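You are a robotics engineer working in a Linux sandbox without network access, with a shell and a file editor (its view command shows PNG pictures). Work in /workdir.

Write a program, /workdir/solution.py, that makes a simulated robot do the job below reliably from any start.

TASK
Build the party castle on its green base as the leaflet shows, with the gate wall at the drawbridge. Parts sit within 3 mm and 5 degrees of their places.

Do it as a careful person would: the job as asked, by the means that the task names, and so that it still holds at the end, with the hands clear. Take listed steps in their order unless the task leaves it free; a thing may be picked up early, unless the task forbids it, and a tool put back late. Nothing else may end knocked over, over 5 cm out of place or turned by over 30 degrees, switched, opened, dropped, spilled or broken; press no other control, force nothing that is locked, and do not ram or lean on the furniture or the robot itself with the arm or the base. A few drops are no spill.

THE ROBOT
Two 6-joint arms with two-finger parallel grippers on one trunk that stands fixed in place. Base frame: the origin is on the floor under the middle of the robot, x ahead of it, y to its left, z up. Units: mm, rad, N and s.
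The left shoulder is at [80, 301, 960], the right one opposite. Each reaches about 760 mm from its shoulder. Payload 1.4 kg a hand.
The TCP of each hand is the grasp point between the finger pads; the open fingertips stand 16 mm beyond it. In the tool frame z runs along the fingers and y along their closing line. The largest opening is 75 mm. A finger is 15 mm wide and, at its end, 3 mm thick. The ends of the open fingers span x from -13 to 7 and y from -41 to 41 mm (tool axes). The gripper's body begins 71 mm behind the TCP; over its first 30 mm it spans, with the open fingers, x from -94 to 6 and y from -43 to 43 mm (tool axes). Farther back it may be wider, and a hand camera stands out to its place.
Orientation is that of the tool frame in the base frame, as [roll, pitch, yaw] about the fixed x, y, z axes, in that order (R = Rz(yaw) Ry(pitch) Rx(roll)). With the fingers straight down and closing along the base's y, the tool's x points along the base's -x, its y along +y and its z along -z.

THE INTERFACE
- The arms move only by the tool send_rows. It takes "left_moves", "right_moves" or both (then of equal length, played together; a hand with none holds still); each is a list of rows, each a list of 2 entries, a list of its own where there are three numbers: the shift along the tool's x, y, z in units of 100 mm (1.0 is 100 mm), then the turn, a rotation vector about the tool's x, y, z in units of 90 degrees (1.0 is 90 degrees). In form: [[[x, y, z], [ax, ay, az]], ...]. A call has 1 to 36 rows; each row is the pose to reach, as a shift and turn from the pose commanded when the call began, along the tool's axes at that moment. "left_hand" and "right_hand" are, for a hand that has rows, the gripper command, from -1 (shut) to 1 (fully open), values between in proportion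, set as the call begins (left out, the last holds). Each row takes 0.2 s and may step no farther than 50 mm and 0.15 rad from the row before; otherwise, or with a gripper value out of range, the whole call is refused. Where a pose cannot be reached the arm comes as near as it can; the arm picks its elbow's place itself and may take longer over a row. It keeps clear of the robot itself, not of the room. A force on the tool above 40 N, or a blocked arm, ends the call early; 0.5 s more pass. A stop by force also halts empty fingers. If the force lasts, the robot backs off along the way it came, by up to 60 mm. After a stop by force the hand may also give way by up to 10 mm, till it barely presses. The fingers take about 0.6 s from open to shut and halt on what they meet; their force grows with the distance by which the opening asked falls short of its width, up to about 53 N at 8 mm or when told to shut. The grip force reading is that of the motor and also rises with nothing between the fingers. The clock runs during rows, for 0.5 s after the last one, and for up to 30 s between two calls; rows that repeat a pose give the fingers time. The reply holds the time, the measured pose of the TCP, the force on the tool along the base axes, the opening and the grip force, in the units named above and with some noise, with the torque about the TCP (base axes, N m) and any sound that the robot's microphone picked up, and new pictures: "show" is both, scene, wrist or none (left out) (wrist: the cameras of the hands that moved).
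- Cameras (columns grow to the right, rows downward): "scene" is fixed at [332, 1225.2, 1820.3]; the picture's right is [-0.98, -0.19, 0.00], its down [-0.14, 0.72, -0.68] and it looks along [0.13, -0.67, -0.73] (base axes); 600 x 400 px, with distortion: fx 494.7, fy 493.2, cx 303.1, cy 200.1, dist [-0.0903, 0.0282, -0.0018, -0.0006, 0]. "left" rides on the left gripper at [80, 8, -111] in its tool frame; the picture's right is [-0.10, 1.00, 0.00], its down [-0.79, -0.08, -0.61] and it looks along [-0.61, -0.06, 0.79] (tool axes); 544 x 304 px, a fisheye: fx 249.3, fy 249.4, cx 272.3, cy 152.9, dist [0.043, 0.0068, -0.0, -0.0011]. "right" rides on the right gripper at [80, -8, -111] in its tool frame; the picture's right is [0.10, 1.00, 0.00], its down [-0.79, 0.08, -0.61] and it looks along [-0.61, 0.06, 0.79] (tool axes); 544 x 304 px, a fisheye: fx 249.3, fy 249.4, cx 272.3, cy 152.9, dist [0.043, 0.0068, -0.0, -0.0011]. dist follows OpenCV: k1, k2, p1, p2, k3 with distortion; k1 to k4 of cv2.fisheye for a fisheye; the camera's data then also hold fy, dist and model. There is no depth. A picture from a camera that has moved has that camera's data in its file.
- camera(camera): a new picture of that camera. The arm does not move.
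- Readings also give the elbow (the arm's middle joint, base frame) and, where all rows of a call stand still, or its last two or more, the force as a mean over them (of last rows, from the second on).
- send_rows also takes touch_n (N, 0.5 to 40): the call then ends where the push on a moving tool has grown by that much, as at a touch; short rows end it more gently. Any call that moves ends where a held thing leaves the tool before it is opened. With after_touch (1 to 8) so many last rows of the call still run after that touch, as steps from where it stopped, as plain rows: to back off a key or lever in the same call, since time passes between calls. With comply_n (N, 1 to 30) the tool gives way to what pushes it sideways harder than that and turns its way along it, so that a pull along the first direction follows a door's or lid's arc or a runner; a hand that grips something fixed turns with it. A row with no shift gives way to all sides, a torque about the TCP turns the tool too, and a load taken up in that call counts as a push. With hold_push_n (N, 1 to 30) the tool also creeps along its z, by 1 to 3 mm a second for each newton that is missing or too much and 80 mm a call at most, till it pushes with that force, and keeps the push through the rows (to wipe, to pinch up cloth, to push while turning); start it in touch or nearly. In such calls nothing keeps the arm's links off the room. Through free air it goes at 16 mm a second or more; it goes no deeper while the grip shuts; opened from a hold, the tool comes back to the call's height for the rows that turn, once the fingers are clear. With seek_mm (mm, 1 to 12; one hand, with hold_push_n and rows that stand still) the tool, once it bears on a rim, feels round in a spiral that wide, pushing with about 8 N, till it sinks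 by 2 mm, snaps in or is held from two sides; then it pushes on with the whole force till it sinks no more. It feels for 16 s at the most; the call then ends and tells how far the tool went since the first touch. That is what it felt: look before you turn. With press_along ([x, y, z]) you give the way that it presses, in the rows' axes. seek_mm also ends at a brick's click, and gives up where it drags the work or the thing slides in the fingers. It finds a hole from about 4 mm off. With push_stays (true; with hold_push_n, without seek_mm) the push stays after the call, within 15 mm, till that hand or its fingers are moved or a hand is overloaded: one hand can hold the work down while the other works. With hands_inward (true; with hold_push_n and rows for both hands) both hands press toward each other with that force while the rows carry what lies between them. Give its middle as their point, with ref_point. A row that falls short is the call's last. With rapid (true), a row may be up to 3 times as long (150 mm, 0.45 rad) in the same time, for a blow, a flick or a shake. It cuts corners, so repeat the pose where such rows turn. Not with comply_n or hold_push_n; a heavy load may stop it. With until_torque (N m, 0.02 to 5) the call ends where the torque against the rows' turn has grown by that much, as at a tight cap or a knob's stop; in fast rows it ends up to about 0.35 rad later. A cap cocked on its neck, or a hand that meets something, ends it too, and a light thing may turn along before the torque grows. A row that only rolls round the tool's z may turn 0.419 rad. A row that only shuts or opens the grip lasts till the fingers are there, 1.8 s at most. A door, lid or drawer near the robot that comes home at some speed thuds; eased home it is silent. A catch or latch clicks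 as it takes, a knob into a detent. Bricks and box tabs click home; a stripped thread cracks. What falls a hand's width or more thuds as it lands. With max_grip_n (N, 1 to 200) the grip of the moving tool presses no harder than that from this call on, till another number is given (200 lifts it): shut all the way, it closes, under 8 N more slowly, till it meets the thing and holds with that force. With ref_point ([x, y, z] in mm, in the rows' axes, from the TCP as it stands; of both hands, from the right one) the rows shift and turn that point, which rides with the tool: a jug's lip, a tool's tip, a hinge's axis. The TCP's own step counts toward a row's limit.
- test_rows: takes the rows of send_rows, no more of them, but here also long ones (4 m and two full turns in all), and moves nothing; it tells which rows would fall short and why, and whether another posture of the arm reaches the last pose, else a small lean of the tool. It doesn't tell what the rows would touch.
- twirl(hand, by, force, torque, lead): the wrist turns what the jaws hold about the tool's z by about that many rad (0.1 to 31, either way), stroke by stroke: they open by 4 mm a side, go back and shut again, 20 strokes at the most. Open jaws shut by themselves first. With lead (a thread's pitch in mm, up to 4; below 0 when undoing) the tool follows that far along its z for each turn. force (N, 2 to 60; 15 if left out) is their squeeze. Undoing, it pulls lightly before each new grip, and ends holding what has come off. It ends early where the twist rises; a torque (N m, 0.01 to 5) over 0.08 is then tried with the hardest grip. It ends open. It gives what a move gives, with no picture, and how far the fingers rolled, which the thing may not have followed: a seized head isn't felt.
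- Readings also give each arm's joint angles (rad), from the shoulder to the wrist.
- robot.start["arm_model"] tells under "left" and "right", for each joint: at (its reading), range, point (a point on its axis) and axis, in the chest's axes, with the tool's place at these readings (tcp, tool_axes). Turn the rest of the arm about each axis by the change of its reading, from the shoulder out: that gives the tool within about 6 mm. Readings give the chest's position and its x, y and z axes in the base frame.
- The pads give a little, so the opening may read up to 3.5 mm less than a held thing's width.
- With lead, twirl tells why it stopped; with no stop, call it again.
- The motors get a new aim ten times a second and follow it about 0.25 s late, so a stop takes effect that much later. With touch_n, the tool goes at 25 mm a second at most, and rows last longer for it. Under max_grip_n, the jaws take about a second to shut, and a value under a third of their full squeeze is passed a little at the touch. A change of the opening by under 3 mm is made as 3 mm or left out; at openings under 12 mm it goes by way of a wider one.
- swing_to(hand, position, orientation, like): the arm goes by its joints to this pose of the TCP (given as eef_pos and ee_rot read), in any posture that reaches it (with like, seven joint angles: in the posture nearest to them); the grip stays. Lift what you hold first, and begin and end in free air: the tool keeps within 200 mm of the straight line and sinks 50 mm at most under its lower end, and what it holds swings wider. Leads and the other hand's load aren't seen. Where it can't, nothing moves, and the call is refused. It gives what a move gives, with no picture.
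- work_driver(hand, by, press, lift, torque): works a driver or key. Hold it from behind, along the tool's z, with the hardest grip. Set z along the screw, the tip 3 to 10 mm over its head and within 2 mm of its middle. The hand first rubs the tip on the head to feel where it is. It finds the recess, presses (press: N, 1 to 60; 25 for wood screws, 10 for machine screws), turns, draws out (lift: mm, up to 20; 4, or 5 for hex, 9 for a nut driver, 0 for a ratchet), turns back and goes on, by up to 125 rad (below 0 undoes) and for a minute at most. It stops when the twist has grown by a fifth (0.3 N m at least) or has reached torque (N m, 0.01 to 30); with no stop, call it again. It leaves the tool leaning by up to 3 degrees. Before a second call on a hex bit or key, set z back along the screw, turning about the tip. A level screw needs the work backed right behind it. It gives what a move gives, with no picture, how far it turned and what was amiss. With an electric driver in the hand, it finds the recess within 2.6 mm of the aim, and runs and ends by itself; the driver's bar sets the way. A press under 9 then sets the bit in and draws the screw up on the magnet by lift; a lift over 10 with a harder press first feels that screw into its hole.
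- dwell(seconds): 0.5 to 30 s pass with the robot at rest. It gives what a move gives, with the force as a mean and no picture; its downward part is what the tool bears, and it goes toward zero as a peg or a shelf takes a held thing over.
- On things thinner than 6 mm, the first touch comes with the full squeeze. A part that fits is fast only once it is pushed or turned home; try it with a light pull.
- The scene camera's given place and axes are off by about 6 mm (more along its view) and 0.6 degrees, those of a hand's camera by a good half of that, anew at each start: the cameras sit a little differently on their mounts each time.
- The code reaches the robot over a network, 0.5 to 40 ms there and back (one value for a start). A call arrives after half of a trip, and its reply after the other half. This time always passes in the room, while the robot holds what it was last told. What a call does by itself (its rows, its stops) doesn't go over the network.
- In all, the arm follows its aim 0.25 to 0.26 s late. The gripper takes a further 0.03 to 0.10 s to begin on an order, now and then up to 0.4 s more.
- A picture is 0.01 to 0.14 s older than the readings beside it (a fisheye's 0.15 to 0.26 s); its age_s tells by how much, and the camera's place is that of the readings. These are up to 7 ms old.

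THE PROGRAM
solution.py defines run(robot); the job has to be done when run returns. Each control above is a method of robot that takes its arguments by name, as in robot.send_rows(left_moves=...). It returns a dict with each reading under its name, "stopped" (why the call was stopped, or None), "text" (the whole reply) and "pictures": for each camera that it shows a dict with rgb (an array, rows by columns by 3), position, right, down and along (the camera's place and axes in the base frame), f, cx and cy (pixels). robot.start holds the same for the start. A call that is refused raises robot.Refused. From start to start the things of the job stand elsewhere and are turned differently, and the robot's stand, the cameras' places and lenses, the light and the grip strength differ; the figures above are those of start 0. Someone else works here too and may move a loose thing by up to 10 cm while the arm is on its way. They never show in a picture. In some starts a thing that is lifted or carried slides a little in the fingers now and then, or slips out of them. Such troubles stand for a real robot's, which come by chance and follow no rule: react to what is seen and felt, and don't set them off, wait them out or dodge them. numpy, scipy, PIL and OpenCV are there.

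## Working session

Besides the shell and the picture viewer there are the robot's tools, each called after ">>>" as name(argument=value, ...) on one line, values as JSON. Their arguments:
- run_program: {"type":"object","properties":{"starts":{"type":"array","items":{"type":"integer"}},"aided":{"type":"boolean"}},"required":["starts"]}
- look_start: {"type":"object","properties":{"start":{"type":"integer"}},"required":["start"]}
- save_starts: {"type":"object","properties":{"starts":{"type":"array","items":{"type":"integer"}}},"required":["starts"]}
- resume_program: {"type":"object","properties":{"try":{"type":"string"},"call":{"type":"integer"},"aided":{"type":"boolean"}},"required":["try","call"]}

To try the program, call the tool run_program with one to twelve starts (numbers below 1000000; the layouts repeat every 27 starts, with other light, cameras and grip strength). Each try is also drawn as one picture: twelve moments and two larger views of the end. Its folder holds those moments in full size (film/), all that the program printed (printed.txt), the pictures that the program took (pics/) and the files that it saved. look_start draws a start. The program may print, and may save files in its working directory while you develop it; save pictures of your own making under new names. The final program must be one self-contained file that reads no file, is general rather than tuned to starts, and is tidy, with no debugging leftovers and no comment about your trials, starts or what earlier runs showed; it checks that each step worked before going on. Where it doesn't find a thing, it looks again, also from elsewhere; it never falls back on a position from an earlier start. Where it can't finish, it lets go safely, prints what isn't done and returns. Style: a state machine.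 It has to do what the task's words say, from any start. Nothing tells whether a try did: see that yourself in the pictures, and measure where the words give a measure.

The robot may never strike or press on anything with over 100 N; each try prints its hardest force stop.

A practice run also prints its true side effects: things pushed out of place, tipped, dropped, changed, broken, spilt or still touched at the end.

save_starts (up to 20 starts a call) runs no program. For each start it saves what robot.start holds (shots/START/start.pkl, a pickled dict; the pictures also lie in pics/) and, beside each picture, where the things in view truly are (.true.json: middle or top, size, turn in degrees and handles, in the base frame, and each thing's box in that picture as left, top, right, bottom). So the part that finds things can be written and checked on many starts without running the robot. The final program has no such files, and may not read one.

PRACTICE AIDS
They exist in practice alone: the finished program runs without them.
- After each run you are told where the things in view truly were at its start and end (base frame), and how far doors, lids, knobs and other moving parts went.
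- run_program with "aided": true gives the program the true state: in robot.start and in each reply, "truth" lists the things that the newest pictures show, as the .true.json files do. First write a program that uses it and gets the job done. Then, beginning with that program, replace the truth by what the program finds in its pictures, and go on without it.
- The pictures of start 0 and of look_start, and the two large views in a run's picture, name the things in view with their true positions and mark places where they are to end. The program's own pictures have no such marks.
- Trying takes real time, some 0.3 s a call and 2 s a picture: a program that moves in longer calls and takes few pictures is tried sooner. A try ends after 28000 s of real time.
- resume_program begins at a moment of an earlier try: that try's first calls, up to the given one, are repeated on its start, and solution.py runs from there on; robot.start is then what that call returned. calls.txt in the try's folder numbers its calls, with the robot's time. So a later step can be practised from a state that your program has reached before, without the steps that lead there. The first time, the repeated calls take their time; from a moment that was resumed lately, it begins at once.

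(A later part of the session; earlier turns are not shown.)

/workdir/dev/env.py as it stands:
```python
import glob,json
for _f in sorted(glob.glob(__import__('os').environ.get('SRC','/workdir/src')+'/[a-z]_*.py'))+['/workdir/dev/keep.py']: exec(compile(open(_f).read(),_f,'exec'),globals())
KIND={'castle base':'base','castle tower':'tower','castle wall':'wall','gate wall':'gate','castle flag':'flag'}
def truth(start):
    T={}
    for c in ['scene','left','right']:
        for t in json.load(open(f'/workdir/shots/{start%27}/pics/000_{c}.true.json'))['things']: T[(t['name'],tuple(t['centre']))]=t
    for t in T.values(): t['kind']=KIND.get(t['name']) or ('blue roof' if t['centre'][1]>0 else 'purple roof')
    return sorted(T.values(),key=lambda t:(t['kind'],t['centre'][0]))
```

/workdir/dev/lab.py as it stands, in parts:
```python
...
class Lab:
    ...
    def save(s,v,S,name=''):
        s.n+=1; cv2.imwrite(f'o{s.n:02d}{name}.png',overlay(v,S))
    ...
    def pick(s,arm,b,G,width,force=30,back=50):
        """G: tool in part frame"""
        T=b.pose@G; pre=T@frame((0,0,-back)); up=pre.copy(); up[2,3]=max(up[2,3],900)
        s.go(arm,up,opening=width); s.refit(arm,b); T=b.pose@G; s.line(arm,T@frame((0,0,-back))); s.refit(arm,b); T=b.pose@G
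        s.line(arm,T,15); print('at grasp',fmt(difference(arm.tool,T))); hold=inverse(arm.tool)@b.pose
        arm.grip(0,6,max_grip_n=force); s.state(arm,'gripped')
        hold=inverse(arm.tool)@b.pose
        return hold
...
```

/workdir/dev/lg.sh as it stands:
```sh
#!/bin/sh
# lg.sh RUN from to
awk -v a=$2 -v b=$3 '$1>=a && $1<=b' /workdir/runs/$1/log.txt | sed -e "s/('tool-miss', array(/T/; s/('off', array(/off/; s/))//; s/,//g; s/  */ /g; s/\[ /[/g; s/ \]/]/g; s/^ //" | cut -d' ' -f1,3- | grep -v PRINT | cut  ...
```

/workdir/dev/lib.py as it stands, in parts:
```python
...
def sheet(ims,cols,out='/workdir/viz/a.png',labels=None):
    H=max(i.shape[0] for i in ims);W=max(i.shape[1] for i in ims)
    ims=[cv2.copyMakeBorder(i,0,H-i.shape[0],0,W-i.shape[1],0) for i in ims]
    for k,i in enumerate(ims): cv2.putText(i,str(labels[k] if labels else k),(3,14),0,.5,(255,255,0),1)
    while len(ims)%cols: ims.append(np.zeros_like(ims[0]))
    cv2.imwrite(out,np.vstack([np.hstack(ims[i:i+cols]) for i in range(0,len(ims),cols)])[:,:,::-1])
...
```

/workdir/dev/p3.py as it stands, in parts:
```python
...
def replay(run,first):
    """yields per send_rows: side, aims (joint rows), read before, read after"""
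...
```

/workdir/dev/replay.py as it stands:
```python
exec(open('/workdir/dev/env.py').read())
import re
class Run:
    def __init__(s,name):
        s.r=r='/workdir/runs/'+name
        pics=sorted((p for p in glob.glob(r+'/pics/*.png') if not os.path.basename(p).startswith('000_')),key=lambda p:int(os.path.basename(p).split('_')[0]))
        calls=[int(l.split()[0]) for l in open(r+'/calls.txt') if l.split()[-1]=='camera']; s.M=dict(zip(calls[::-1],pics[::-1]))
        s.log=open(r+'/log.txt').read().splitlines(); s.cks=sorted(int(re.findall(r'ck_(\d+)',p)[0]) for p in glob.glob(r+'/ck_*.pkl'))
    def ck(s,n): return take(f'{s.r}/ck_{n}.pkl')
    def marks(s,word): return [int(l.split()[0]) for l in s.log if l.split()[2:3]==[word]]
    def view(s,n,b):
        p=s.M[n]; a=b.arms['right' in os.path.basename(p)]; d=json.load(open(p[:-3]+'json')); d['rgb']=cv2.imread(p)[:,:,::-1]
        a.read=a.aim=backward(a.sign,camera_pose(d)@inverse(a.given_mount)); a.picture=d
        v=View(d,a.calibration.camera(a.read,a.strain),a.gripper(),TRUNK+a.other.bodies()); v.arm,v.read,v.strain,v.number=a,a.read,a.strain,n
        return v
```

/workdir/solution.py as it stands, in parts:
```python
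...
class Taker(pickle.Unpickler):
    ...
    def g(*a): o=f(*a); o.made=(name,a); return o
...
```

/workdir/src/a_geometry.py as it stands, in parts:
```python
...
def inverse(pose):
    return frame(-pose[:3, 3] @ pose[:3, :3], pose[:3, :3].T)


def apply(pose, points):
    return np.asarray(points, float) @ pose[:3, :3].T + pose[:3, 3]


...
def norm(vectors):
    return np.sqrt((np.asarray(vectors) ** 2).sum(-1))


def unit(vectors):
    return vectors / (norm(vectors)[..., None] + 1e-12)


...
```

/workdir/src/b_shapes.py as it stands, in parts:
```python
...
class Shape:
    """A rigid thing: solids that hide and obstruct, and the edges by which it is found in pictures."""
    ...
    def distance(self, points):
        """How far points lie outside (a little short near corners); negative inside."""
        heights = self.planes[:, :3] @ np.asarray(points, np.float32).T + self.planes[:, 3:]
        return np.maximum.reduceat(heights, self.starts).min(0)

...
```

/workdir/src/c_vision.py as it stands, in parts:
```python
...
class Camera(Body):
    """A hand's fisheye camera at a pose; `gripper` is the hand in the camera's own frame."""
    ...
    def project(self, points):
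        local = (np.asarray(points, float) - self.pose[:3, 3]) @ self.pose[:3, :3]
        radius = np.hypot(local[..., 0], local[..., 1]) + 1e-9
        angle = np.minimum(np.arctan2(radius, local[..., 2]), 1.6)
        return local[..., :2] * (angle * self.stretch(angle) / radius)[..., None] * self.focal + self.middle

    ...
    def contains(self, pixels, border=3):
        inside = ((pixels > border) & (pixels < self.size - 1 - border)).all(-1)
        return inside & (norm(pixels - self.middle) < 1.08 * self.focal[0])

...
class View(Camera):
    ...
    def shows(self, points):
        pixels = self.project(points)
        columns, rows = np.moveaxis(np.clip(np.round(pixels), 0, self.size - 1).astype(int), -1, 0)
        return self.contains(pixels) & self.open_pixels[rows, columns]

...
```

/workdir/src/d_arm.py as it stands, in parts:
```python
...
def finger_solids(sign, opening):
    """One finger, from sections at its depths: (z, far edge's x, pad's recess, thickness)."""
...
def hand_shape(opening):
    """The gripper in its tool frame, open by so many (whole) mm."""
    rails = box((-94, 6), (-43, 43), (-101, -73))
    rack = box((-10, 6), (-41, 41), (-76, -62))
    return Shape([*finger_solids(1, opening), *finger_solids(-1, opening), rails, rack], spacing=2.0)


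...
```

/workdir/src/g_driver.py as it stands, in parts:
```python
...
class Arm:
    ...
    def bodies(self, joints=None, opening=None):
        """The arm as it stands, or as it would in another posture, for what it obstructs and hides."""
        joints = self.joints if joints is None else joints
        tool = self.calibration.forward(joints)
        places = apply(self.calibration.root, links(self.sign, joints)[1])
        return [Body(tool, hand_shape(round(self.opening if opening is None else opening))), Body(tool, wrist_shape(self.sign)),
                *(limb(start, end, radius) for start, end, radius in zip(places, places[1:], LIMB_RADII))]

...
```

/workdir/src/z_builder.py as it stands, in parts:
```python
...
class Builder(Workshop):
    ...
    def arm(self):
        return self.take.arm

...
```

View /workdir/viz/a.png

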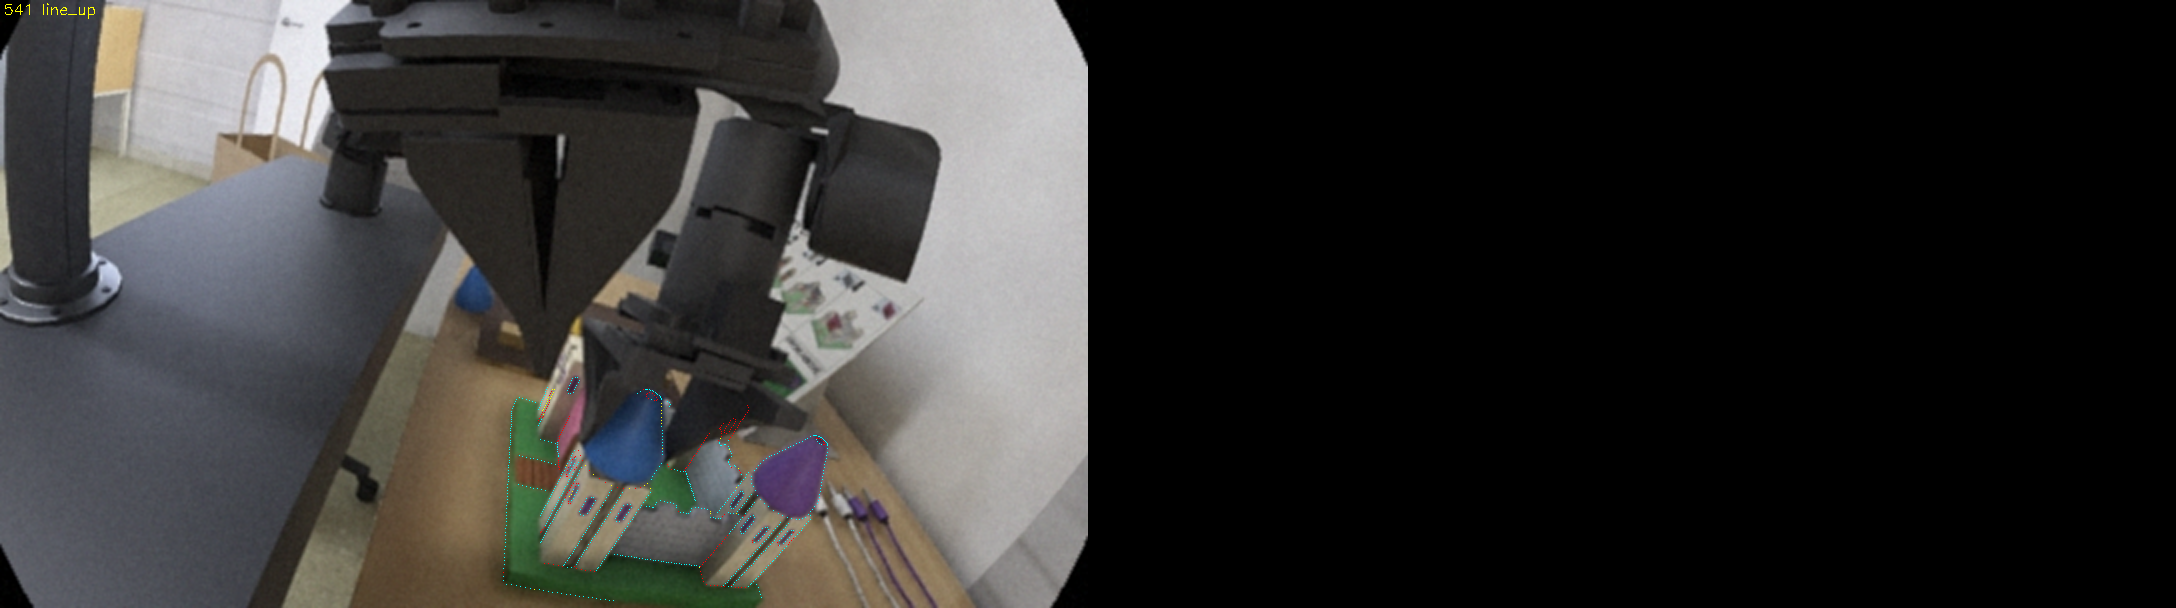

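```bash
cd /workdir && cat src/i_finding.py
```

```text
# ---------------------------------------------------------------- finding things


class Thing(Body):
    """A part of the castle, or a fixture."""

    def __init__(self, kind, pose):
        super().__init__(pose, SHAPES[kind])
        self.kind = kind
        self.stance = None  # its pose in the base's frame, once it is in its place


def paint_of(view, paint):
    return likeness(view.image, PAINT_TABLE[PAINT_NAMES.index(paint)])


def agreement(sightings, body, limit=1.0):
    """How many of a body's edge points are found where they should be, and what share of those in view that is."""
    own = [sighting for sighting in sightings if sighting.body is body]
    count = sum(sighting.agreeing(limit) for sighting in own)
    return count, count / max(1, sum(len(sighting.points) for sighting in own))


def shown(sightings, bodies):
    """Whether bodies are found where they should be; None if too little of them is in view to tell."""
    own = [sighting for sighting in sightings if sighting.body in bodies]
    count, total = sum(sighting.agreeing() for sighting in own), sum(len(sighting.points) for sighting in own)
    return True if count >= max(22, 0.42 * total) else False if count < 0.3 * total - 14 else None


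def spot_base(view):
    """The base's pose, flat on the table, from one picture that shows nearly all of it; or None."""
    mask = cv2.morphologyEx((paint_of(view, "green") > 0.5).astype(np.uint8), cv2.MORPH_OPEN, np.ones((3, 3)))
    _, labels, sizes, _ = cv2.connectedComponentsWithStats(cv2.dilate(mask, np.ones((9, 9))))
    found = []
    for label in np.argsort(-sizes[1:, cv2.CC_STAT_AREA])[:3] + 1:
        pixels = np.argwhere((labels == label) & (mask > 0))[:, ::-1]
        middle, sides, angle = cv2.minAreaRect(view.on_level(pixels, BASE_TOP - 3)[:, :2].astype(np.float32))
        if min(sides) < 150 or max(sides) > 300:
            continue
        for quarter in range(4):
            base = Thing("base", standing(*middle, BASE_TOP, (angle + 90 * quarter) * DEG))
            sightings, _ = fit([view], [base], [Belief(base, spread(25, [3, 3, 8]))], reaches=(20, 12, 8, 4, 2, 1.5))
            found.append((*agreement(sightings, base), base.pose))
    count, share, pose = max(found, key=lambda entry: entry[0], default=(0, 0, None))
    return standing(*pose[:2, 3], BASE_TOP, yaw_of(pose)) if count > 100 and share > 0.55 else None


def locate(thing, views, others, weight, reaches):
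    """Fits one thing to the nearest pictures that show it; returns its agreement with them."""
    probes = apply(thing.pose, LOOKS[thing.kind].corners)
    near = sorted(views, key=lambda view: norm(view.pose[:3, 3] - thing.centre))
    shown = [copy.copy(view) for view in itertools.islice((view for view in near if view.shows(probes).mean() > 0.4), 7)]
    beliefs = [Belief(thing, weight)] + [Belief(view, spread(0.7, 0.15)) for view in shown]
    sightings = fit(shown, [thing], beliefs, others, reaches)[0]
    count, share = agreement(sightings, thing)
    return count - 0.7 * max((sighting.agreeing() for sighting in sightings), default=0), share


# How each kind is picked out: its paint, the corners of a convex patch of that, and the ways that it may rest,
# each as its lean, the heights over the table and the turns to try.
Look = collections.namedtuple("Look", "paint corners rests")
WALL_RESTS = [(0, (9,), range(0, 180, 12)), (90, (4, 20), range(0, 360, 20))]
ROOF_RESTS = [(0, (0, 9, 18), (0,)), (15, (0,), range(0, 360, 45)), (116, (4, 18), range(0, 360, 30))]
FLAG_RESTS = [(0, (7,), range(0, 360, 15)), (90, (4, 18), range(0, 360, 20)), (-90, (4, 18), range(0, 360, 20))]
LOOKS = {
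    "base": Look("green", rectangle((-105, 105), (-110, 110)), []),
    "tower": Look("cream", box((-22, 22), (-22, 22), (0, TOWER_HEIGHT)).corners, []),
    "wall": Look("grey", box((-WALL_HALF, WALL_HALF), (-3, 3), (0, WALL_HEIGHT - 4)).corners, WALL_RESTS),
    "gate": Look("pink", box((-WALL_HALF, WALL_HALF), (-3, 3), (0, GATE_HEIGHT - 4)).corners, WALL_RESTS),
    "blue roof": Look("blue", SHAPES["blue roof"].corners[::4], ROOF_RESTS),
    "purple roof": Look("purple", SHAPES["purple roof"].corners[::4], ROOF_RESTS),
    "flag": Look("yellow", SHAPES["flag"].solids[1].corners, FLAG_RESTS),
    "rack": Look("board", rectangle((-139, 139), (-134, 134), BOARD_HEIGHT), []),
    "stand": Look("board", rectangle((-139, 139), (-134, 134), BOARD_HEIGHT), []),
    "leaflet": Look("green", apply(PAGE, PAGE_PATCHES[0]), [(0, (0,), range(-40, 41, 3))]),
}
HOLDERS = {"rack": (("wall", "gate"), RACK_PLACES), "stand": (("flag",), STAND_PLACES)}
FIXTURES = ("leaflet", *HOLDERS)
COMPASS = np.array(circle(1, 0, 12))[:, :2]
WINDOW_SPOTS = np.array([apply(turn(Z, quarter * math.pi / 2), (side * WINDOW_MIDDLE, -TOWER_HALF, np.mean(WINDOW_HEIGHTS)))
                         for quarter in range(4) for side in (-1, 1)])


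def placed_at(poses, points):
    return np.asarray(points, float) @ poses[:, :3, :3].transpose(0, 2, 1) + poses[:, None, :3, 3]


def read_off(view, values, pixels):
    """A map's values at pixels, and which of those the picture shows."""
    columns, rows = np.moveaxis(np.clip(np.round(pixels), 0, view.size - 1).astype(int), -1, 0)
    return values[rows, columns], view.contains(pixels) & view.open_pixels[rows, columns]


def filling(views, maps, poses, corners):
    """How well the paint in the pictures fills the outline of a convex patch at each pose, and ends there."""
    places = placed_at(poses, corners)
    total, count = np.zeros(len(poses)), np.zeros(len(poses))
    outward = np.vstack([COMPASS, unit(COMPASS + np.roll(COMPASS, 1, 0))])
    for view, values in zip(views, maps):
        near = np.flatnonzero(view.shows(places.mean(1)) & (norm(places.mean(1) - view.pose[:3, 3]) < 600))
        pixels = view.project(places[near])
        rim = np.take_along_axis(pixels, (pixels @ COMPASS.T).argmax(1)[..., None], 1)
        rim = np.hstack([rim, (rim + np.roll(rim, 1, 1)) / 2])
        inside, seen = read_off(view, values, 0.75 * rim + 0.25 * rim.mean(1, keepdims=True))
        outside = read_off(view, values, rim + 4 * outward)[0]
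        total[near] += (inside * (1 - 0.7 * outside) * seen).mean(1)
        count[near] += seen.mean(1)
    return total / (count + 1)


def blobs(view, values, least, most):
    """The middles of the patches in a map that have between so many pixels."""
    _, _, sizes, middles = cv2.connectedComponentsWithStats(((values > 0.5) & view.open_pixels).astype(np.uint8))
    return middles[1:][(sizes[1:, cv2.CC_STAT_AREA] >= least) & (sizes[1:, cv2.CC_STAT_AREA] <= most)]


def resting(kind, lean):
    """The pose of a thing that is tipped about its x axis by so many degrees and rests on the level z = 0."""
    pose = turn(X, lean * DEG)
    return shifted(pose, -Z * apply(pose, SHAPES[kind].corners)[:, 2].min())


def blob_guesses(kind, views, maps):
    """Poses that put the middle of a thing's paint on the middle of a patch, for each way that it may rest."""
    rests = np.reshape([standing(0, 0, TABLE + height, yaw * DEG) @ resting(kind, lean)
                        for lean, heights, yaws in LOOKS[kind].rests for height in heights for yaw in yaws], (-1, 4, 4))
    middles = placed_at(rests, LOOKS[kind].corners).mean(1)
    for view, values in zip(views, maps):
        for pixel in blobs(view, values, 15 if kind == "flag" else 150, 30000):
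            poses = rests.copy()
            poses[:, :3, 3] += view.on_level(pixel, middles[:, 2]) - middles
            yield from poses


def window_map(view):
    """Where a picture has small patches that are more purple than the cream round them."""
    logs = np.log(view.image + 4)
    blue = cv2.GaussianBlur(logs[..., 2] - logs[..., 1], (0, 0), 0.8)
    peaks = cv2.morphologyEx(blue, cv2.MORPH_TOPHAT, np.ones((15, 15)))
    return ramp(peaks, 0.2, 0.12) * ramp(blue, 0.03, 0.1) * (logs[..., 0] > logs[..., 1] + 0.03)


def tower_guesses(views, maps):
    """Poses of a tower, upright, leaning or lying, whose upper face has its windows on two patches."""
    middle = WINDOW_SPOTS[:2].mean(0)
    for view, values in zip(views, maps):
        pixels = blobs(view, values, 5, 700)
        for lean in (0, 25, 55, 78, 90, 105):
            rest = shifted(resting("tower", -lean), Z * (TABLE + 4))
            places = view.on_level(pixels, apply(rest, middle)[2])
            gaps = places[:, None] - places
            for i, j in np.argwhere(abs(norm(gaps) - 2 * WINDOW_MIDDLE) < 4.5):
                pose = turn(Z, math.atan2(gaps[i, j, 1], gaps[i, j, 0])) @ rest
                pose = shifted(pose, (places[i] + places[j]) / 2 - apply(pose, middle))
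                if apply(inverse(pose), view.pose[:3, 3])[1] < -2 * TOWER_HALF:
                    yield pose


def peg_guesses(views):
    """Poses of an upright tower that has its peg on a small wooden patch; seen from above it shows no windows."""
    for view in views:
        for pixel, height in itertools.product(blobs(view, paint_of(view, "wood"), 30, 700), (0, BOARD_HEIGHT)):
            x, y, _ = view.on_level(pixel, TABLE + height + TOWER_HEIGHT + 0.7 * PEG_HEIGHT)
            yield from (standing(x, y, TABLE + height, yaw * DEG) for yaw in range(0, 90, 15))


def holder_guesses(kind, known):
    """Poses of a part in each place of its holder, or of a holder round each of its parts."""
    for holder, (kinds, places) in HOLDERS.items():
        for thing, place in itertools.product(known, places):
            if thing.kind == holder and kind in kinds:
                yield thing.pose @ place
            elif thing.kind in kinds and kind == holder:
                for pose in (thing.pose @ turn(Z, half) @ inverse(place) for half in (0, math.pi)):
                    yield standing(*pose[:2, 3], TABLE, yaw_of(pose))


def guesses(kind, views, known):
    """Likely poses of a thing of this kind, the likeliest first."""
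    maps = [paint_of(view, LOOKS[kind].paint) for view in views]
    windows = [window_map(view) for view in views] if kind == "tower" else []
    held = list(holder_guesses(kind, known))
    marked = [*tower_guesses(views, windows), *peg_guesses(views)] if windows else []
    poses = np.reshape([*held, *blob_guesses(kind, views, maps), *marked], (-1, 4, 4))
    favour = 0.3 * (np.arange(len(poses)) < len(held))
    kept = (abs(poses[:, 0, 3] - 510) < 390) & (abs(poses[:, 1, 3] - 100) < 700)
    poses = poses[kept]
    scores = filling(views, maps, poses, LOOKS[kind].corners) + favour[kept]
    if kind == "leaflet":
        scores += filling(views, maps, poses, apply(PAGE, PAGE_PATCHES[1]))
    if windows:
        hits, seen = zip(*(read_off(view, cv2.dilate(values, np.ones((5, 5))), view.project(placed_at(poses, WINDOW_SPOTS)))
                           for view, values in zip(views, windows)))
        scores += (np.array(hits) * seen).sum((0, 2)) / (np.sum(seen, (0, 2)) + 8)
    order = np.argsort(-scores)
    return poses[order[scores[order] > 0.15]]


def overlap(thing, other):
    """Whether two things would be in the same place; boards only count among themselves."""
    if (thing.kind in HOLDERS) != (other.kind in HOLDERS):
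        return False
    cores = [apply(body.pose, 0.7 * body.shape.edges[::8, :3] + 0.3 * body.shape.centre) for body in (thing, other)]
    near = 6 if thing.kind == other.kind else -4
    return min(thing.distance(cores[1]).min(), other.distance(cores[0]).min()) < near


def search(kind, count, views, known):
    """Up to so many things of a kind that the pictures show besides the known ones."""
    found, tried = [], []
    weight = spread([10, 10, 0.5], [0.1, 0.1, 6]) if kind in FIXTURES else spread(8, 10)
    for pose in guesses(kind, views, known):
        thing, corners = Thing(kind, pose), apply(pose, LOOKS[kind].corners)
        if any(norm(corners[:, None] - earlier).min(1).max() < 9 for earlier in tried):
            continue
        if any(overlap(thing, other) for other in known) or sum(overlap(thing, entry[2]) for entry in found) >= 3:
            continue
        tried.append(corners)
        points, share = locate(thing, views, known, weight, (24, 16) * (kind == "leaflet") + (10, 6, 3, 1.5))
        if points > 30 and share > 0.45 and not any(overlap(thing, other) for other in known):
            found.append((points * share ** 2, share, thing))
        best = []
        for _, share, thing in sorted(found, key=lambda entry: -entry[0]):
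            if len(best) < count and not any(overlap(thing, other) for _, other in best):
                best.append((share, thing))
        if len(tried) >= 6 + 7 * count or sum(share > 0.8 for share, _ in best) == count:
            break
    return [thing for _, thing in best] if tried else []
```

```bash
cd /workdir && dev/lg.sh 037_start163 585 700 140 | grep -E "miss|dip|shake|CHOOSE|->|TROUBLE|RECOVER|POST|off" | head -70
```

```text
587 castle base 14:18/69:83 [0.1 -0.2 -0.1] part 78:92/74:80 cam 1.9 2.1 off [-0.4 0.5 0.2 -0. 0.3 -0.7] true [5 -2 0] L0
587 CHOOSE
587 -> front left roof [364 -175 757] left pinch [0. 0. 10.7] tilt 30 in part 30 skew 0 open 75.0 rest None cpu 1
605 grip 0 -> 52.5 F [2.1 -4.7 -0.2]
607 grip 0 -> 52.5 F [-1.5 3.4 -3.2]
607 CHOOSE
608 POST_OBSERVER
614 shake_to F [-1.2 0.4 -0.1]
616 miss [-3.75 2.05 0.58 0.63 0.14] h 8.7 hold [0.3 -0.1 -1.2 0.2 2.3 -0.1]
617 shake [4 6]
619 miss [0.38 0.25 -0.12 -0.26 0.9] h 10.9 hold [0.2 -0. -1.1 0.1 2.1 -0.1]
620 dip F [-5. 1.1 0.3]
622 castle base 60:76/10:13 [-0.2 -0.2 -0.] part 53:71/20:26 cam 1.1 1.8 off [-1. 0.2 2.8 1.1 0.7 90.9] true [5 -1 1] L1
625 castle base 58:73/10:13 [0.3 0.1 -0.] part 55:71/19:27 cam 1.2 1.5 off [-0.6 -0.2 0.4 2.2 1.1 90.] true [5 -1 0] L1
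626 grip 72.0 -> 72.3 F [1.1 -1. 2.2]
629 castle base 24:39/10:13 [0.6 -0. -0.] part 79:92/46:55 cam 0.6 2.0 off [-0.8 -0.4 0.9 -0.4 0.5 -1.9] true [6 -1 -1] L0
629 CHOOSE
629 -> back right roof [396 -288 766] right pinch [0. 0. 10.91] tilt 38 in part 38 skew 0 open 75.0 rest None cpu 0
645 grip 0 -> 51.8 F [0.9 1.2 3.]
647 grip 0 -> 51.8 F [-0.6 0.3 -3.3]
647 CHOOSE
648 POST_OBSERVER
653 TROUBLE the back right roof doesn't go in
653 RECOVER
655 CHOOSE
658 grip 72.0 -> 71.5 F [-0.8 -0.4 2.5]
660 CHOOSE
660 -> back right roof [436 -271 766] right pinch [0. 0. 10.91] tilt 37 in part 38 skew 0 open 75.0 rest None cpu 0
670 grip 0 -> 51.8 F [-1.9 -0.8 2.1]
672 grip 0 -> 51.8 F [1. -0.2 -2.9]
672 CHOOSE
674 POST_OBSERVER
680 shake_to F [-4.2 -3.4 -0.1]
682 miss [-2.41 -0.61 -0.09 0.75 -0.08] h 15.8 hold [-2.3 0. 1. -0. 0.5 0.]
683 shake [4 6]
685 miss [-0.48 0.31 -0.31 0.94 0.88] h 17.6 hold [-1.8 0. 0.6 0. 1.2 0.]
686 dip F [-3.2 -2.8 1.6]
688 castle base 4:13/0:0 [0.1 0.1 0.1] part 38:53/26:37 cam 0.4 1.0 off [-1.6 0.1 6.5 1.7 2.2 105.8] true [5 -1 0] L0
691 castle base 3:13/0:0 [-0.1 -0. 0.] part 44:68/26:35 cam 1.3 1.2 off [-0.3 0.1 0.7 1.8 1.2 105.1] true [5 -1 -1] L0
692 grip 72.0 -> 71.8 F [3.9 2.1 -0.4]
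695 castle base 2:11/0:0 [0.2 -0.1 -0.1] part 77:92/58:83 cam 1.8 0.8 off [-0.1 0.5 0.1 0.5 2.5 2.3] true [4 -1 0] L0
695 CHOOSE
695 -> front left flag [490 310 771] left pinch [2. 0. 50.] tilt 10 in part 15 skew 0 open 29.0 rest None cpu 2
```

```bash
cd /workdir && cat src/d_arm.py | sed -n 1,128p
```

```text
# ---------------------------------------------------------------- the arms' build

SIDES = {"left": 1, "right": -1}
SHOULDER_OUT, UPPER_ARM, FOREARM, ELBOW_BEND, WRIST_DROP = 20.0, 264.0, math.hypot(245, 60), math.atan2(60, 245), 74.0
WRIST_TO_TCP, MOTOR_OUT = np.array([44.0, 0.0, 166.3]), 68.0
LOWEST = np.array([-2.583, -1.536, 0.035, -1.536, 0.035, -2.059])
HIGHEST = np.array([3.019, 2.059, 3.054, 1.536, 3.107, 2.059])
DOWN = np.diag([-1.0, 1.0, -1.0])
FULL_OPENING = 75.0


def turns(axis, angles):
    """Rotation matrices about a base axis (0, 1 or 2), one for each angle."""
    i, j = (axis + 1) % 3, (axis + 2) % 3
    matrices = np.zeros(np.shape(angles) + (3, 3))
    matrices[..., axis, axis] = 1
    matrices[..., i, i] = matrices[..., j, j] = np.cos(angles)
    matrices[..., j, i] = np.sin(angles)
    matrices[..., i, j] = -np.sin(angles)
    return matrices


def tool_axes(heading, tilt):
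    """Fingers leaning out from straight down by `tilt`, toward `heading`."""
    return turns(2, heading) @ turns(1, -np.asarray(tilt)) @ DOWN


def hub(sign):
    return np.array([60.0, 300.0 * sign, 960.0])


def links(sign, joints):
    """The tool's pose and the places of shoulder, elbow, wrist pitch, wrist roll and its motor, for one or many postures."""
    q = np.moveaxis(np.asarray(joints, float), -1, 0)
    swing = turns(2, -sign * q[0])
    pitched = swing @ turns(1, q[1] + q[2] + q[3] - math.pi)
    shoulder = hub(sign) + SHOULDER_OUT * swing[..., 0]
    elbow = shoulder + UPPER_ARM * (swing @ turns(1, q[1]))[..., 2]
    pitch = elbow + FOREARM * (swing @ turns(1, q[1] + q[2] - ELBOW_BEND))[..., 2]
    roll = pitch - WRIST_DROP * pitched[..., 2]
    tool = np.zeros(q.shape[1:] + (4, 4))
    tool[..., :3, :3] = pitched @ turns(0, sign * (q[4] - math.pi / 2)) @ turns(2, sign * q[5]) @ DOWN
    tool[..., :3, 3] = roll + tool[..., :3, :3] @ WRIST_TO_TCP
    tool[..., 3, 3] = 1
    return tool, np.stack([shoulder, elbow, pitch, roll, roll + MOTOR_OUT * pitched[..., 0]], -2)


def forward(sign, joints):
    return links(sign, joints)[0]


def backward(sign, tool):
    """The joint angles for one or many tool poses; NaN where the arm is too short."""
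    axes = tool[..., :3, :3]
    roll = tool[..., :3, 3] - axes @ WRIST_TO_TCP - hub(sign)
    swing = np.arctan2(roll[..., 1], roll[..., 0])
    local = turns(2, -swing) @ axes @ DOWN
    pitch = np.arctan2(local[..., 0, 2], local[..., 2, 2])
    out = np.hypot(roll[..., 0], roll[..., 1]) - SHOULDER_OUT + WRIST_DROP * np.sin(pitch)
    up = roll[..., 2] + WRIST_DROP * np.cos(pitch)
    cosine = (out * out + up * up - UPPER_ARM ** 2 - FOREARM ** 2) / (2 * UPPER_ARM * FOREARM)
    bend = np.where(abs(cosine) < 1, np.arccos(np.clip(cosine, -1, 1)), np.nan)
    shoulder = np.arctan2(out, up) - np.arctan2(FOREARM * np.sin(bend), UPPER_ARM + FOREARM * np.cos(bend))
    elbow = bend + ELBOW_BEND
    return np.stack([-sign * swing, shoulder, elbow, pitch + math.pi - shoulder - elbow,
                     sign * np.arcsin(np.clip(-local[..., 1, 2], -1, 1)) + math.pi / 2,
                     sign * np.arctan2(local[..., 1, 0], local[..., 1, 1])], -1)


def leeway(joints):
    """How far postures are from joint limits, a straight elbow and a locked wrist, in rad; negative if out of reach."""
    lowest = LOWEST + [0, 0, ELBOW_BEND + 0.15, 0, 0.2, 0]
    highest = HIGHEST - [0, 0, 0, 0, 0.2, 0]
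    return np.nan_to_num(np.minimum(joints - lowest, highest - joints).min(-1), nan=-1.0)


def weight_torques(sign, joints):
    """Roughly the torque that the arm's own weight puts on each joint, in N m."""
    tool, places = links(sign, joints)
    shoulder, elbow, pitch, roll, _ = np.moveaxis(places, -2, 0)
    fingers, level = tool[..., :3, 2], turns(2, -sign * np.asarray(joints)[..., 0])[..., 1]
    masses = [(1.2, (shoulder + elbow) / 2), (0.8, (elbow + pitch) / 2), (0.45, (pitch + roll) / 2),
              (1.1, roll + 58 * fingers)]
    hinges = [(shoulder, level), (elbow, level), (pitch, level), (roll, sign * cross(level, unit(pitch - roll)))]
    torques = [sum(-9.81e-3 * mass * cross(axis, middle - place)[..., 2] for mass, middle in masses[i:])
               for i, (place, axis) in enumerate(hinges)]
    return np.stack([0 * torques[0], *torques, 0 * torques[0]], -1)


def finger_solids(sign, opening):
    """One finger, from sections at its depths: (z, far edge's x, pad's recess, thickness)."""
    sections = [(16, -5.8, -0.2, 2.75), (-11.2, -29.7, 0.93, 7.5), (-30, -46.3, 1.7, 15.25), (-51, -65, 2.5, 23.9),
                (-72, -94, 2.5, 24.5)]
    rings = [[(x, sign * (opening / 2 + y), z) for x, y in ((6.15, recess), (6.15, thick), (far, recess), (far, recess + 1))]
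             for z, far, recess, thick in sections]
    heel = [(x, sign * (opening / 2 + y), z) for x in (6.15, -48) for y in (2.5, 24) for z in (-54, -72)]
    return [Solid(rings[0] + rings[1], "black"), Solid(rings[1] + rings[2], "black"),
            Solid(rings[2] + rings[3]), Solid(rings[3] + rings[4] + heel)]


@functools.lru_cache(maxsize=None)
def hand_shape(opening):
    """The gripper in its tool frame, open by so many (whole) mm."""
    rails = box((-94, 6), (-43, 43), (-101, -73))
    rack = box((-10, 6), (-41, 41), (-76, -62))
    return Shape([*finger_solids(1, opening), *finger_solids(-1, opening), rails, rack], spacing=2.0)


@functools.lru_cache(maxsize=None)
def wrist_shape(sign):
    """What lies behind the gripper, in its tool frame: the motor housing, and the camera on its stick."""
    housing = Solid(np.add(circle(32, -101, 8) + circle(32, -196, 8), (-44, 0, 0)))
    camera = box((67, 93), (8 * sign - 13, 8 * sign + 13), (-128, -100))
    return Shape([housing, camera, box((-10, 70), (8 * sign - 7, 8 * sign + 7), (-130, -103))])


@functools.lru_cache(maxsize=None)
def limb_shape(length, radius):
    return Shape([turned([(radius / 2, -radius), (radius, -radius / 3), (radius, length + radius / 3),
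                          (radius / 2, length + radius)], 8)])


def limb(start, end, radius):
    """A body round the line between two joints."""
    way = unit(end - start)
    return Body(frame(start, rotation(unit(cross(Z, way) + 1e-9 * X) * math.acos(way[2]))), limb_shape(round(norm(end - start)), radius))
```

```bash
cd /workdir && cat > dev/t61.py <<'EOF'
exec(open('/workdir/dev/replay.py').read())
R=Run('037_start188'); n=541; b=R.ck(max(c for c in R.cks if c<n))
v0=R.view(540,b); b.arms[0 if 'left' in R.M[540] else 1].opening=52; v=R.view(541,b)
im=cv2.resize(np.clip(v.image*2.0,0,255).astype(np.uint8),None,fx=4,fy=4,interpolation=cv2.INTER_CUBIC)
for body in v.arm.other.bodies()[:2]:
    for s in body.shape.solids:
        P=(v.project(apply(body.pose,s.corners))+.5)*4-.5
        cv2.polylines(im,[cv2.convexHull(P.astype(np.int32))],True,(0,255,0),1)
im=im[::-1,::-1][350:1050,1000:1900]; cv2.imwrite('viz/a.png',im[:,:,::-1])
EOF
python3 dev/t61.py
```

```text
(no output)
```

View /workdir/viz/a.png

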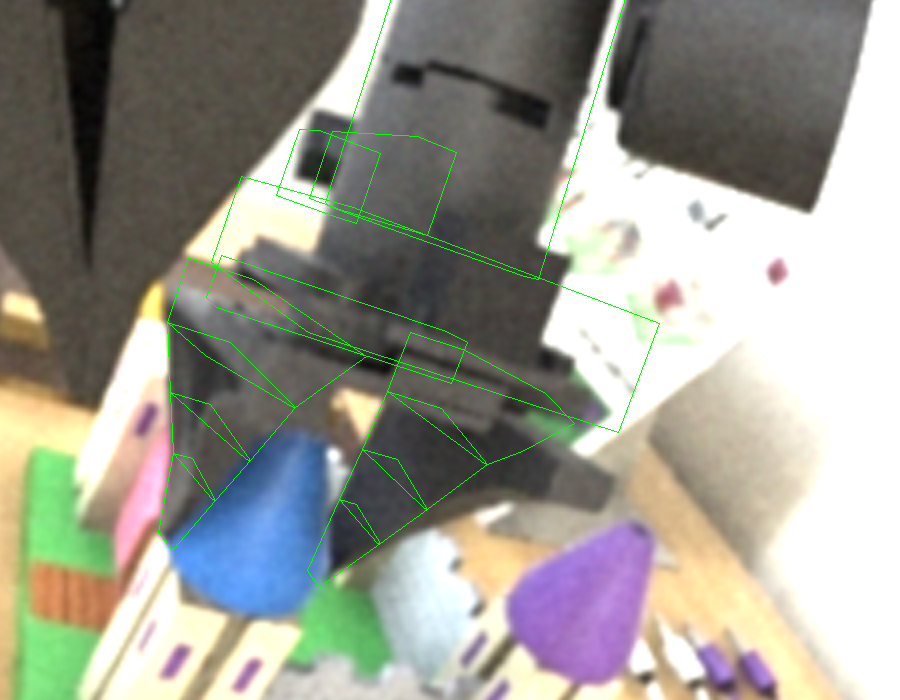

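```bash
cd /workdir && cat > dev/t61.py <<'EOF'
exec(open('/workdir/dev/replay.py').read())
R=Run('037_start188'); b=R.ck(max(c for c in R.cks if c<541)); ims=[]
for n in (538,541,547,551):
    v=R.view(n,b); im=cv2.resize(np.clip((v.image/255).clip(0)**0.5*300,0,255).astype(np.uint8),None,fx=4,fy=4,interpolation=cv2.INTER_CUBIC)
    ims.append(im[::-1,::-1][650:1050,1250:1750].copy())
sheet(ims,4)
EOF
python3 dev/t61.py
```

```text
(no output)
```

View /workdir/viz/a.png

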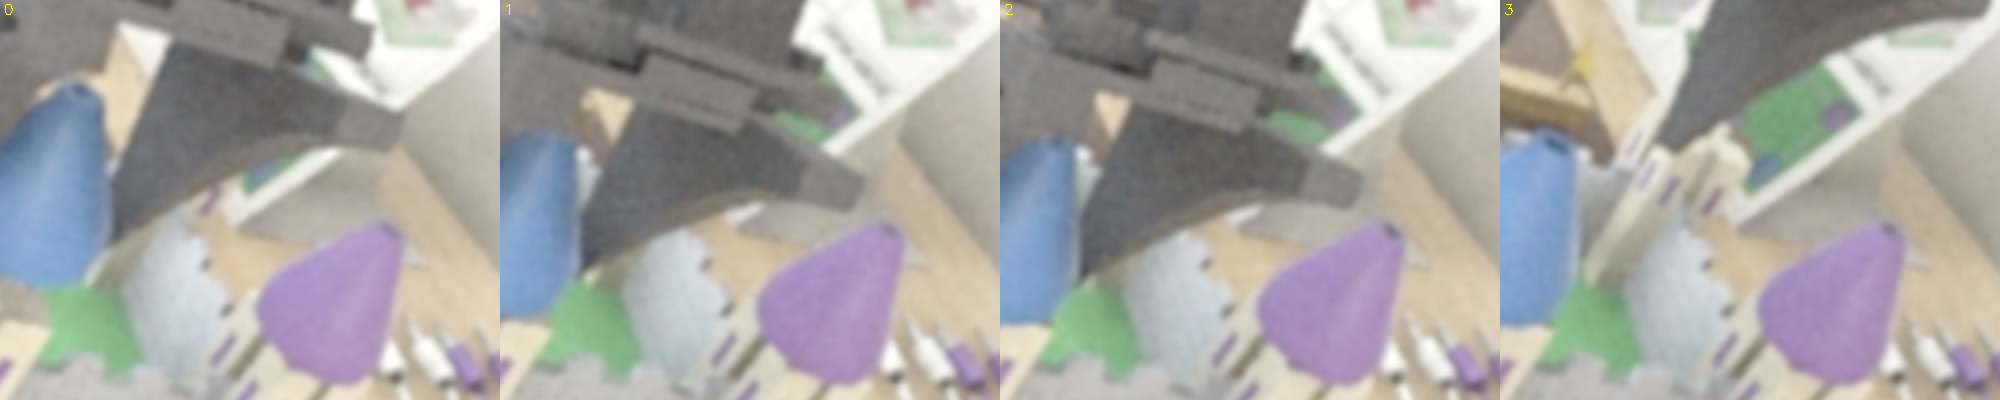

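```bash
cd /workdir && cat > dev/t62.py <<'EOF'
exec(open('/workdir/dev/replay.py').read())
C=[]
for r in sys.argv[1:]:
    R=Run(r); b=R.ck(R.cks[2])
    for n in sorted(R.M):
        if n-1 in R.M and ('left' in R.M[n])!=('left' in R.M[n-1]):
            k=[l for l in R.log if l.split()[0].isdigit() and int(l.split()[0])<n and ' grip ' in l]
            if not k: continue
            op=float(k[-1].split('->')[1].split()[0]); 
            v0=R.view(n-1,b); v0.arm.opening=op; v=R.view(n,b); T=v0.arm.tool; e=apply(inverse(T),v.pose[:3,3])
            P=apply(T,[(-94,s*(op/2+10),-60) for s in (-1,1)])
            if v.shows(P).all() and norm(e)<330: C.append((r,n,op,e,T,v,v0.arm.sign))
print(len(C)); pickle.dump([(r,n,op,e,T,v.pose,v.image.astype(np.uint8),v.focal,v.middle,v.lens,s) for r,n,op,e,T,v,s in C],open('/tmp/hand.pkl','wb'))
EOF
python3 dev/t62.py 037_start188 037_start163 034_start141 034_start149
cat > dev/t63.py <<'EOF'
exec(open('/workdir/dev/replay.py').read())
C=pickle.load(open('/tmp/hand.pkl','rb')); D=unit(np.array([c[3]-[-60,0,-60] for c in C])); pick=[0]
for _ in range(7): pick.append(np.min([norm(D-D[k]) for k in pick],0).argmax())
ims=[];L=[]
for k in pick:
    r,n,op,e,T,pose,img,f,m,lens,s=C[k]; cam=Camera(dict(rgb=img,f=f[0],fy=f[1],cx=m[0],cy=m[1],dist=lens),pose,None)
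    im=cv2.resize(((img/255.)**0.5*300).clip(0,255).astype(np.uint8),None,fx=3,fy=3,interpolation=cv2.INTER_CUBIC)
    for sd in hand_shape(round(op)).solids:
        P=(cam.project(apply(T,sd.corners))+.5)*3-.5; cv2.polylines(im,[cv2.convexHull(P.astype(np.int32))],True,(0,255,0),1)
    c=cam.project(apply(T,(-50,0,-50)))*3; ims.append(cv2.getRectSubPix(im,(480,440),(int(c[0]),int(c[1])))[::-1,::-1].copy()); L.append(f'{k} {op:.0f} {np.int32(e)}')
sheet(ims,4,labels=L)
EOF
python3 dev/t63.py
```

```text
220
```

View /workdir/viz/a.png

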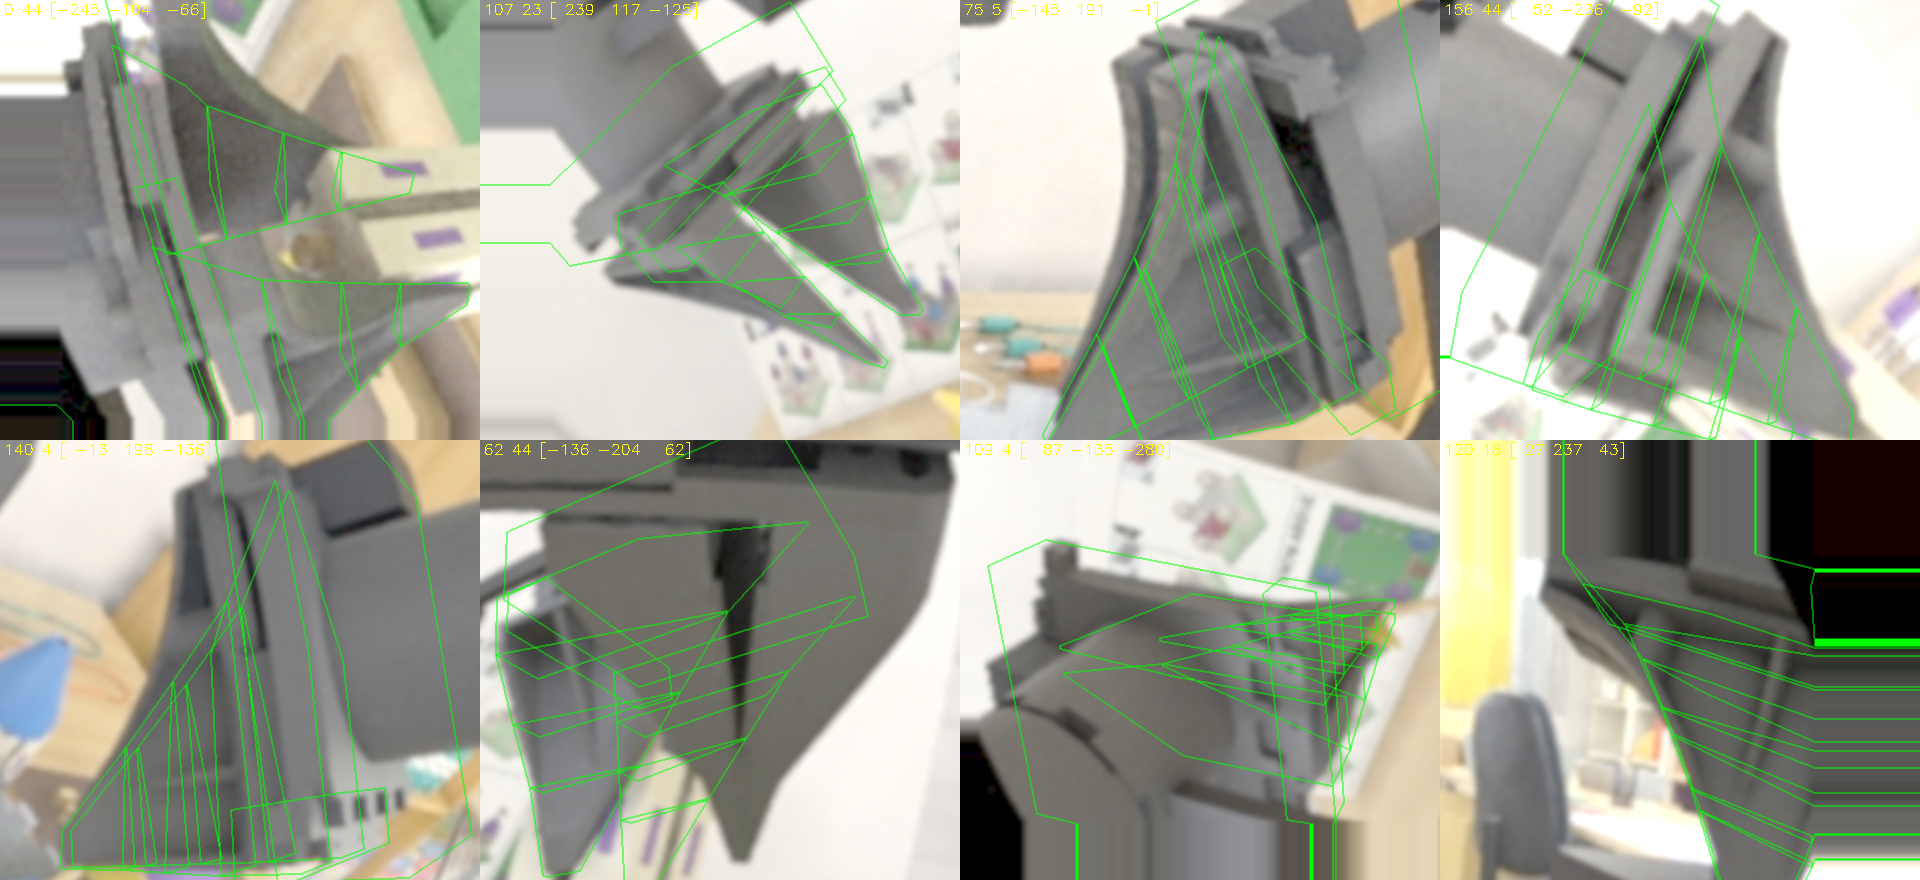

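```bash
cd /workdir && cat > dev/t64.py <<'EOF'
exec(open('/workdir/dev/env.py').read())
C=pickle.load(open('/tmp/hand.pkl','rb'))
xs,ys,zs=np.arange(-110,16,2.),np.arange(-12,40,2.),np.arange(-76,20,2.)
G=np.stack(np.meshgrid(xs,ys,zs,indexing='ij'),-1).reshape(-1,3); bright=np.zeros(len(G)); n=np.zeros(len(G))
for r,k,op,e,T,pose,img,f,m,lens,s in C:
    if op<1: continue
    cam=Camera(dict(rgb=img,f=f[0],fy=f[1],cx=m[0],cy=m[1],dist=lens),pose,None); g=img.astype(float).max(2); ref=np.median(g[-22:-4,215:330])
    for sg in (-1,1):
        P=G*[1,sg,1]+[0,sg*op/2,0]; uv=cam.project(apply(T,P)); ok=cam.contains(uv); c,rw=np.clip(np.round(uv),0,cam.size-1).astype(int).T
        v=g[rw,c]; bright+=ok*(v>115); n+=ok
F=(bright/np.maximum(n,1)).reshape(len(xs),len(ys),len(zs)); np.save('/tmp/F.npy',F)
ims=[];L=[]
for z in (-10,-20,-30,-36,-42,-46,-50,-54,-58,-62,-66,-70):
    s=F[:,:,np.argmin(abs(zs-z))].T; im=cv2.applyColorMap((np.clip(s/0.2,0,1)*255).astype(np.uint8),cv2.COLORMAP_JET)[:,:,::-1]
    im=cv2.resize(im,None,fx=8,fy=8,interpolation=cv2.INTER_NEAREST).copy()
    yy,xx=np.mgrid[:im.shape[0],:im.shape[1]]; P=np.stack([xs[0]-1+xx/4,ys[0]-1+yy/4,0*xx+z],-1).reshape(-1,3)
    d=Shape(finger_solids(1,0)).distance(P).reshape(xx.shape); im[abs(d)<0.2]=255
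    for x in (-100,-75,-50,-25,0): im[:8,int((x-xs[0]+1)*4)]=0
    ims.append(im); L.append(z)
sheet(ims,3,labels=L)
EOF
python3 dev/t64.py
```

```text
(no output)
```

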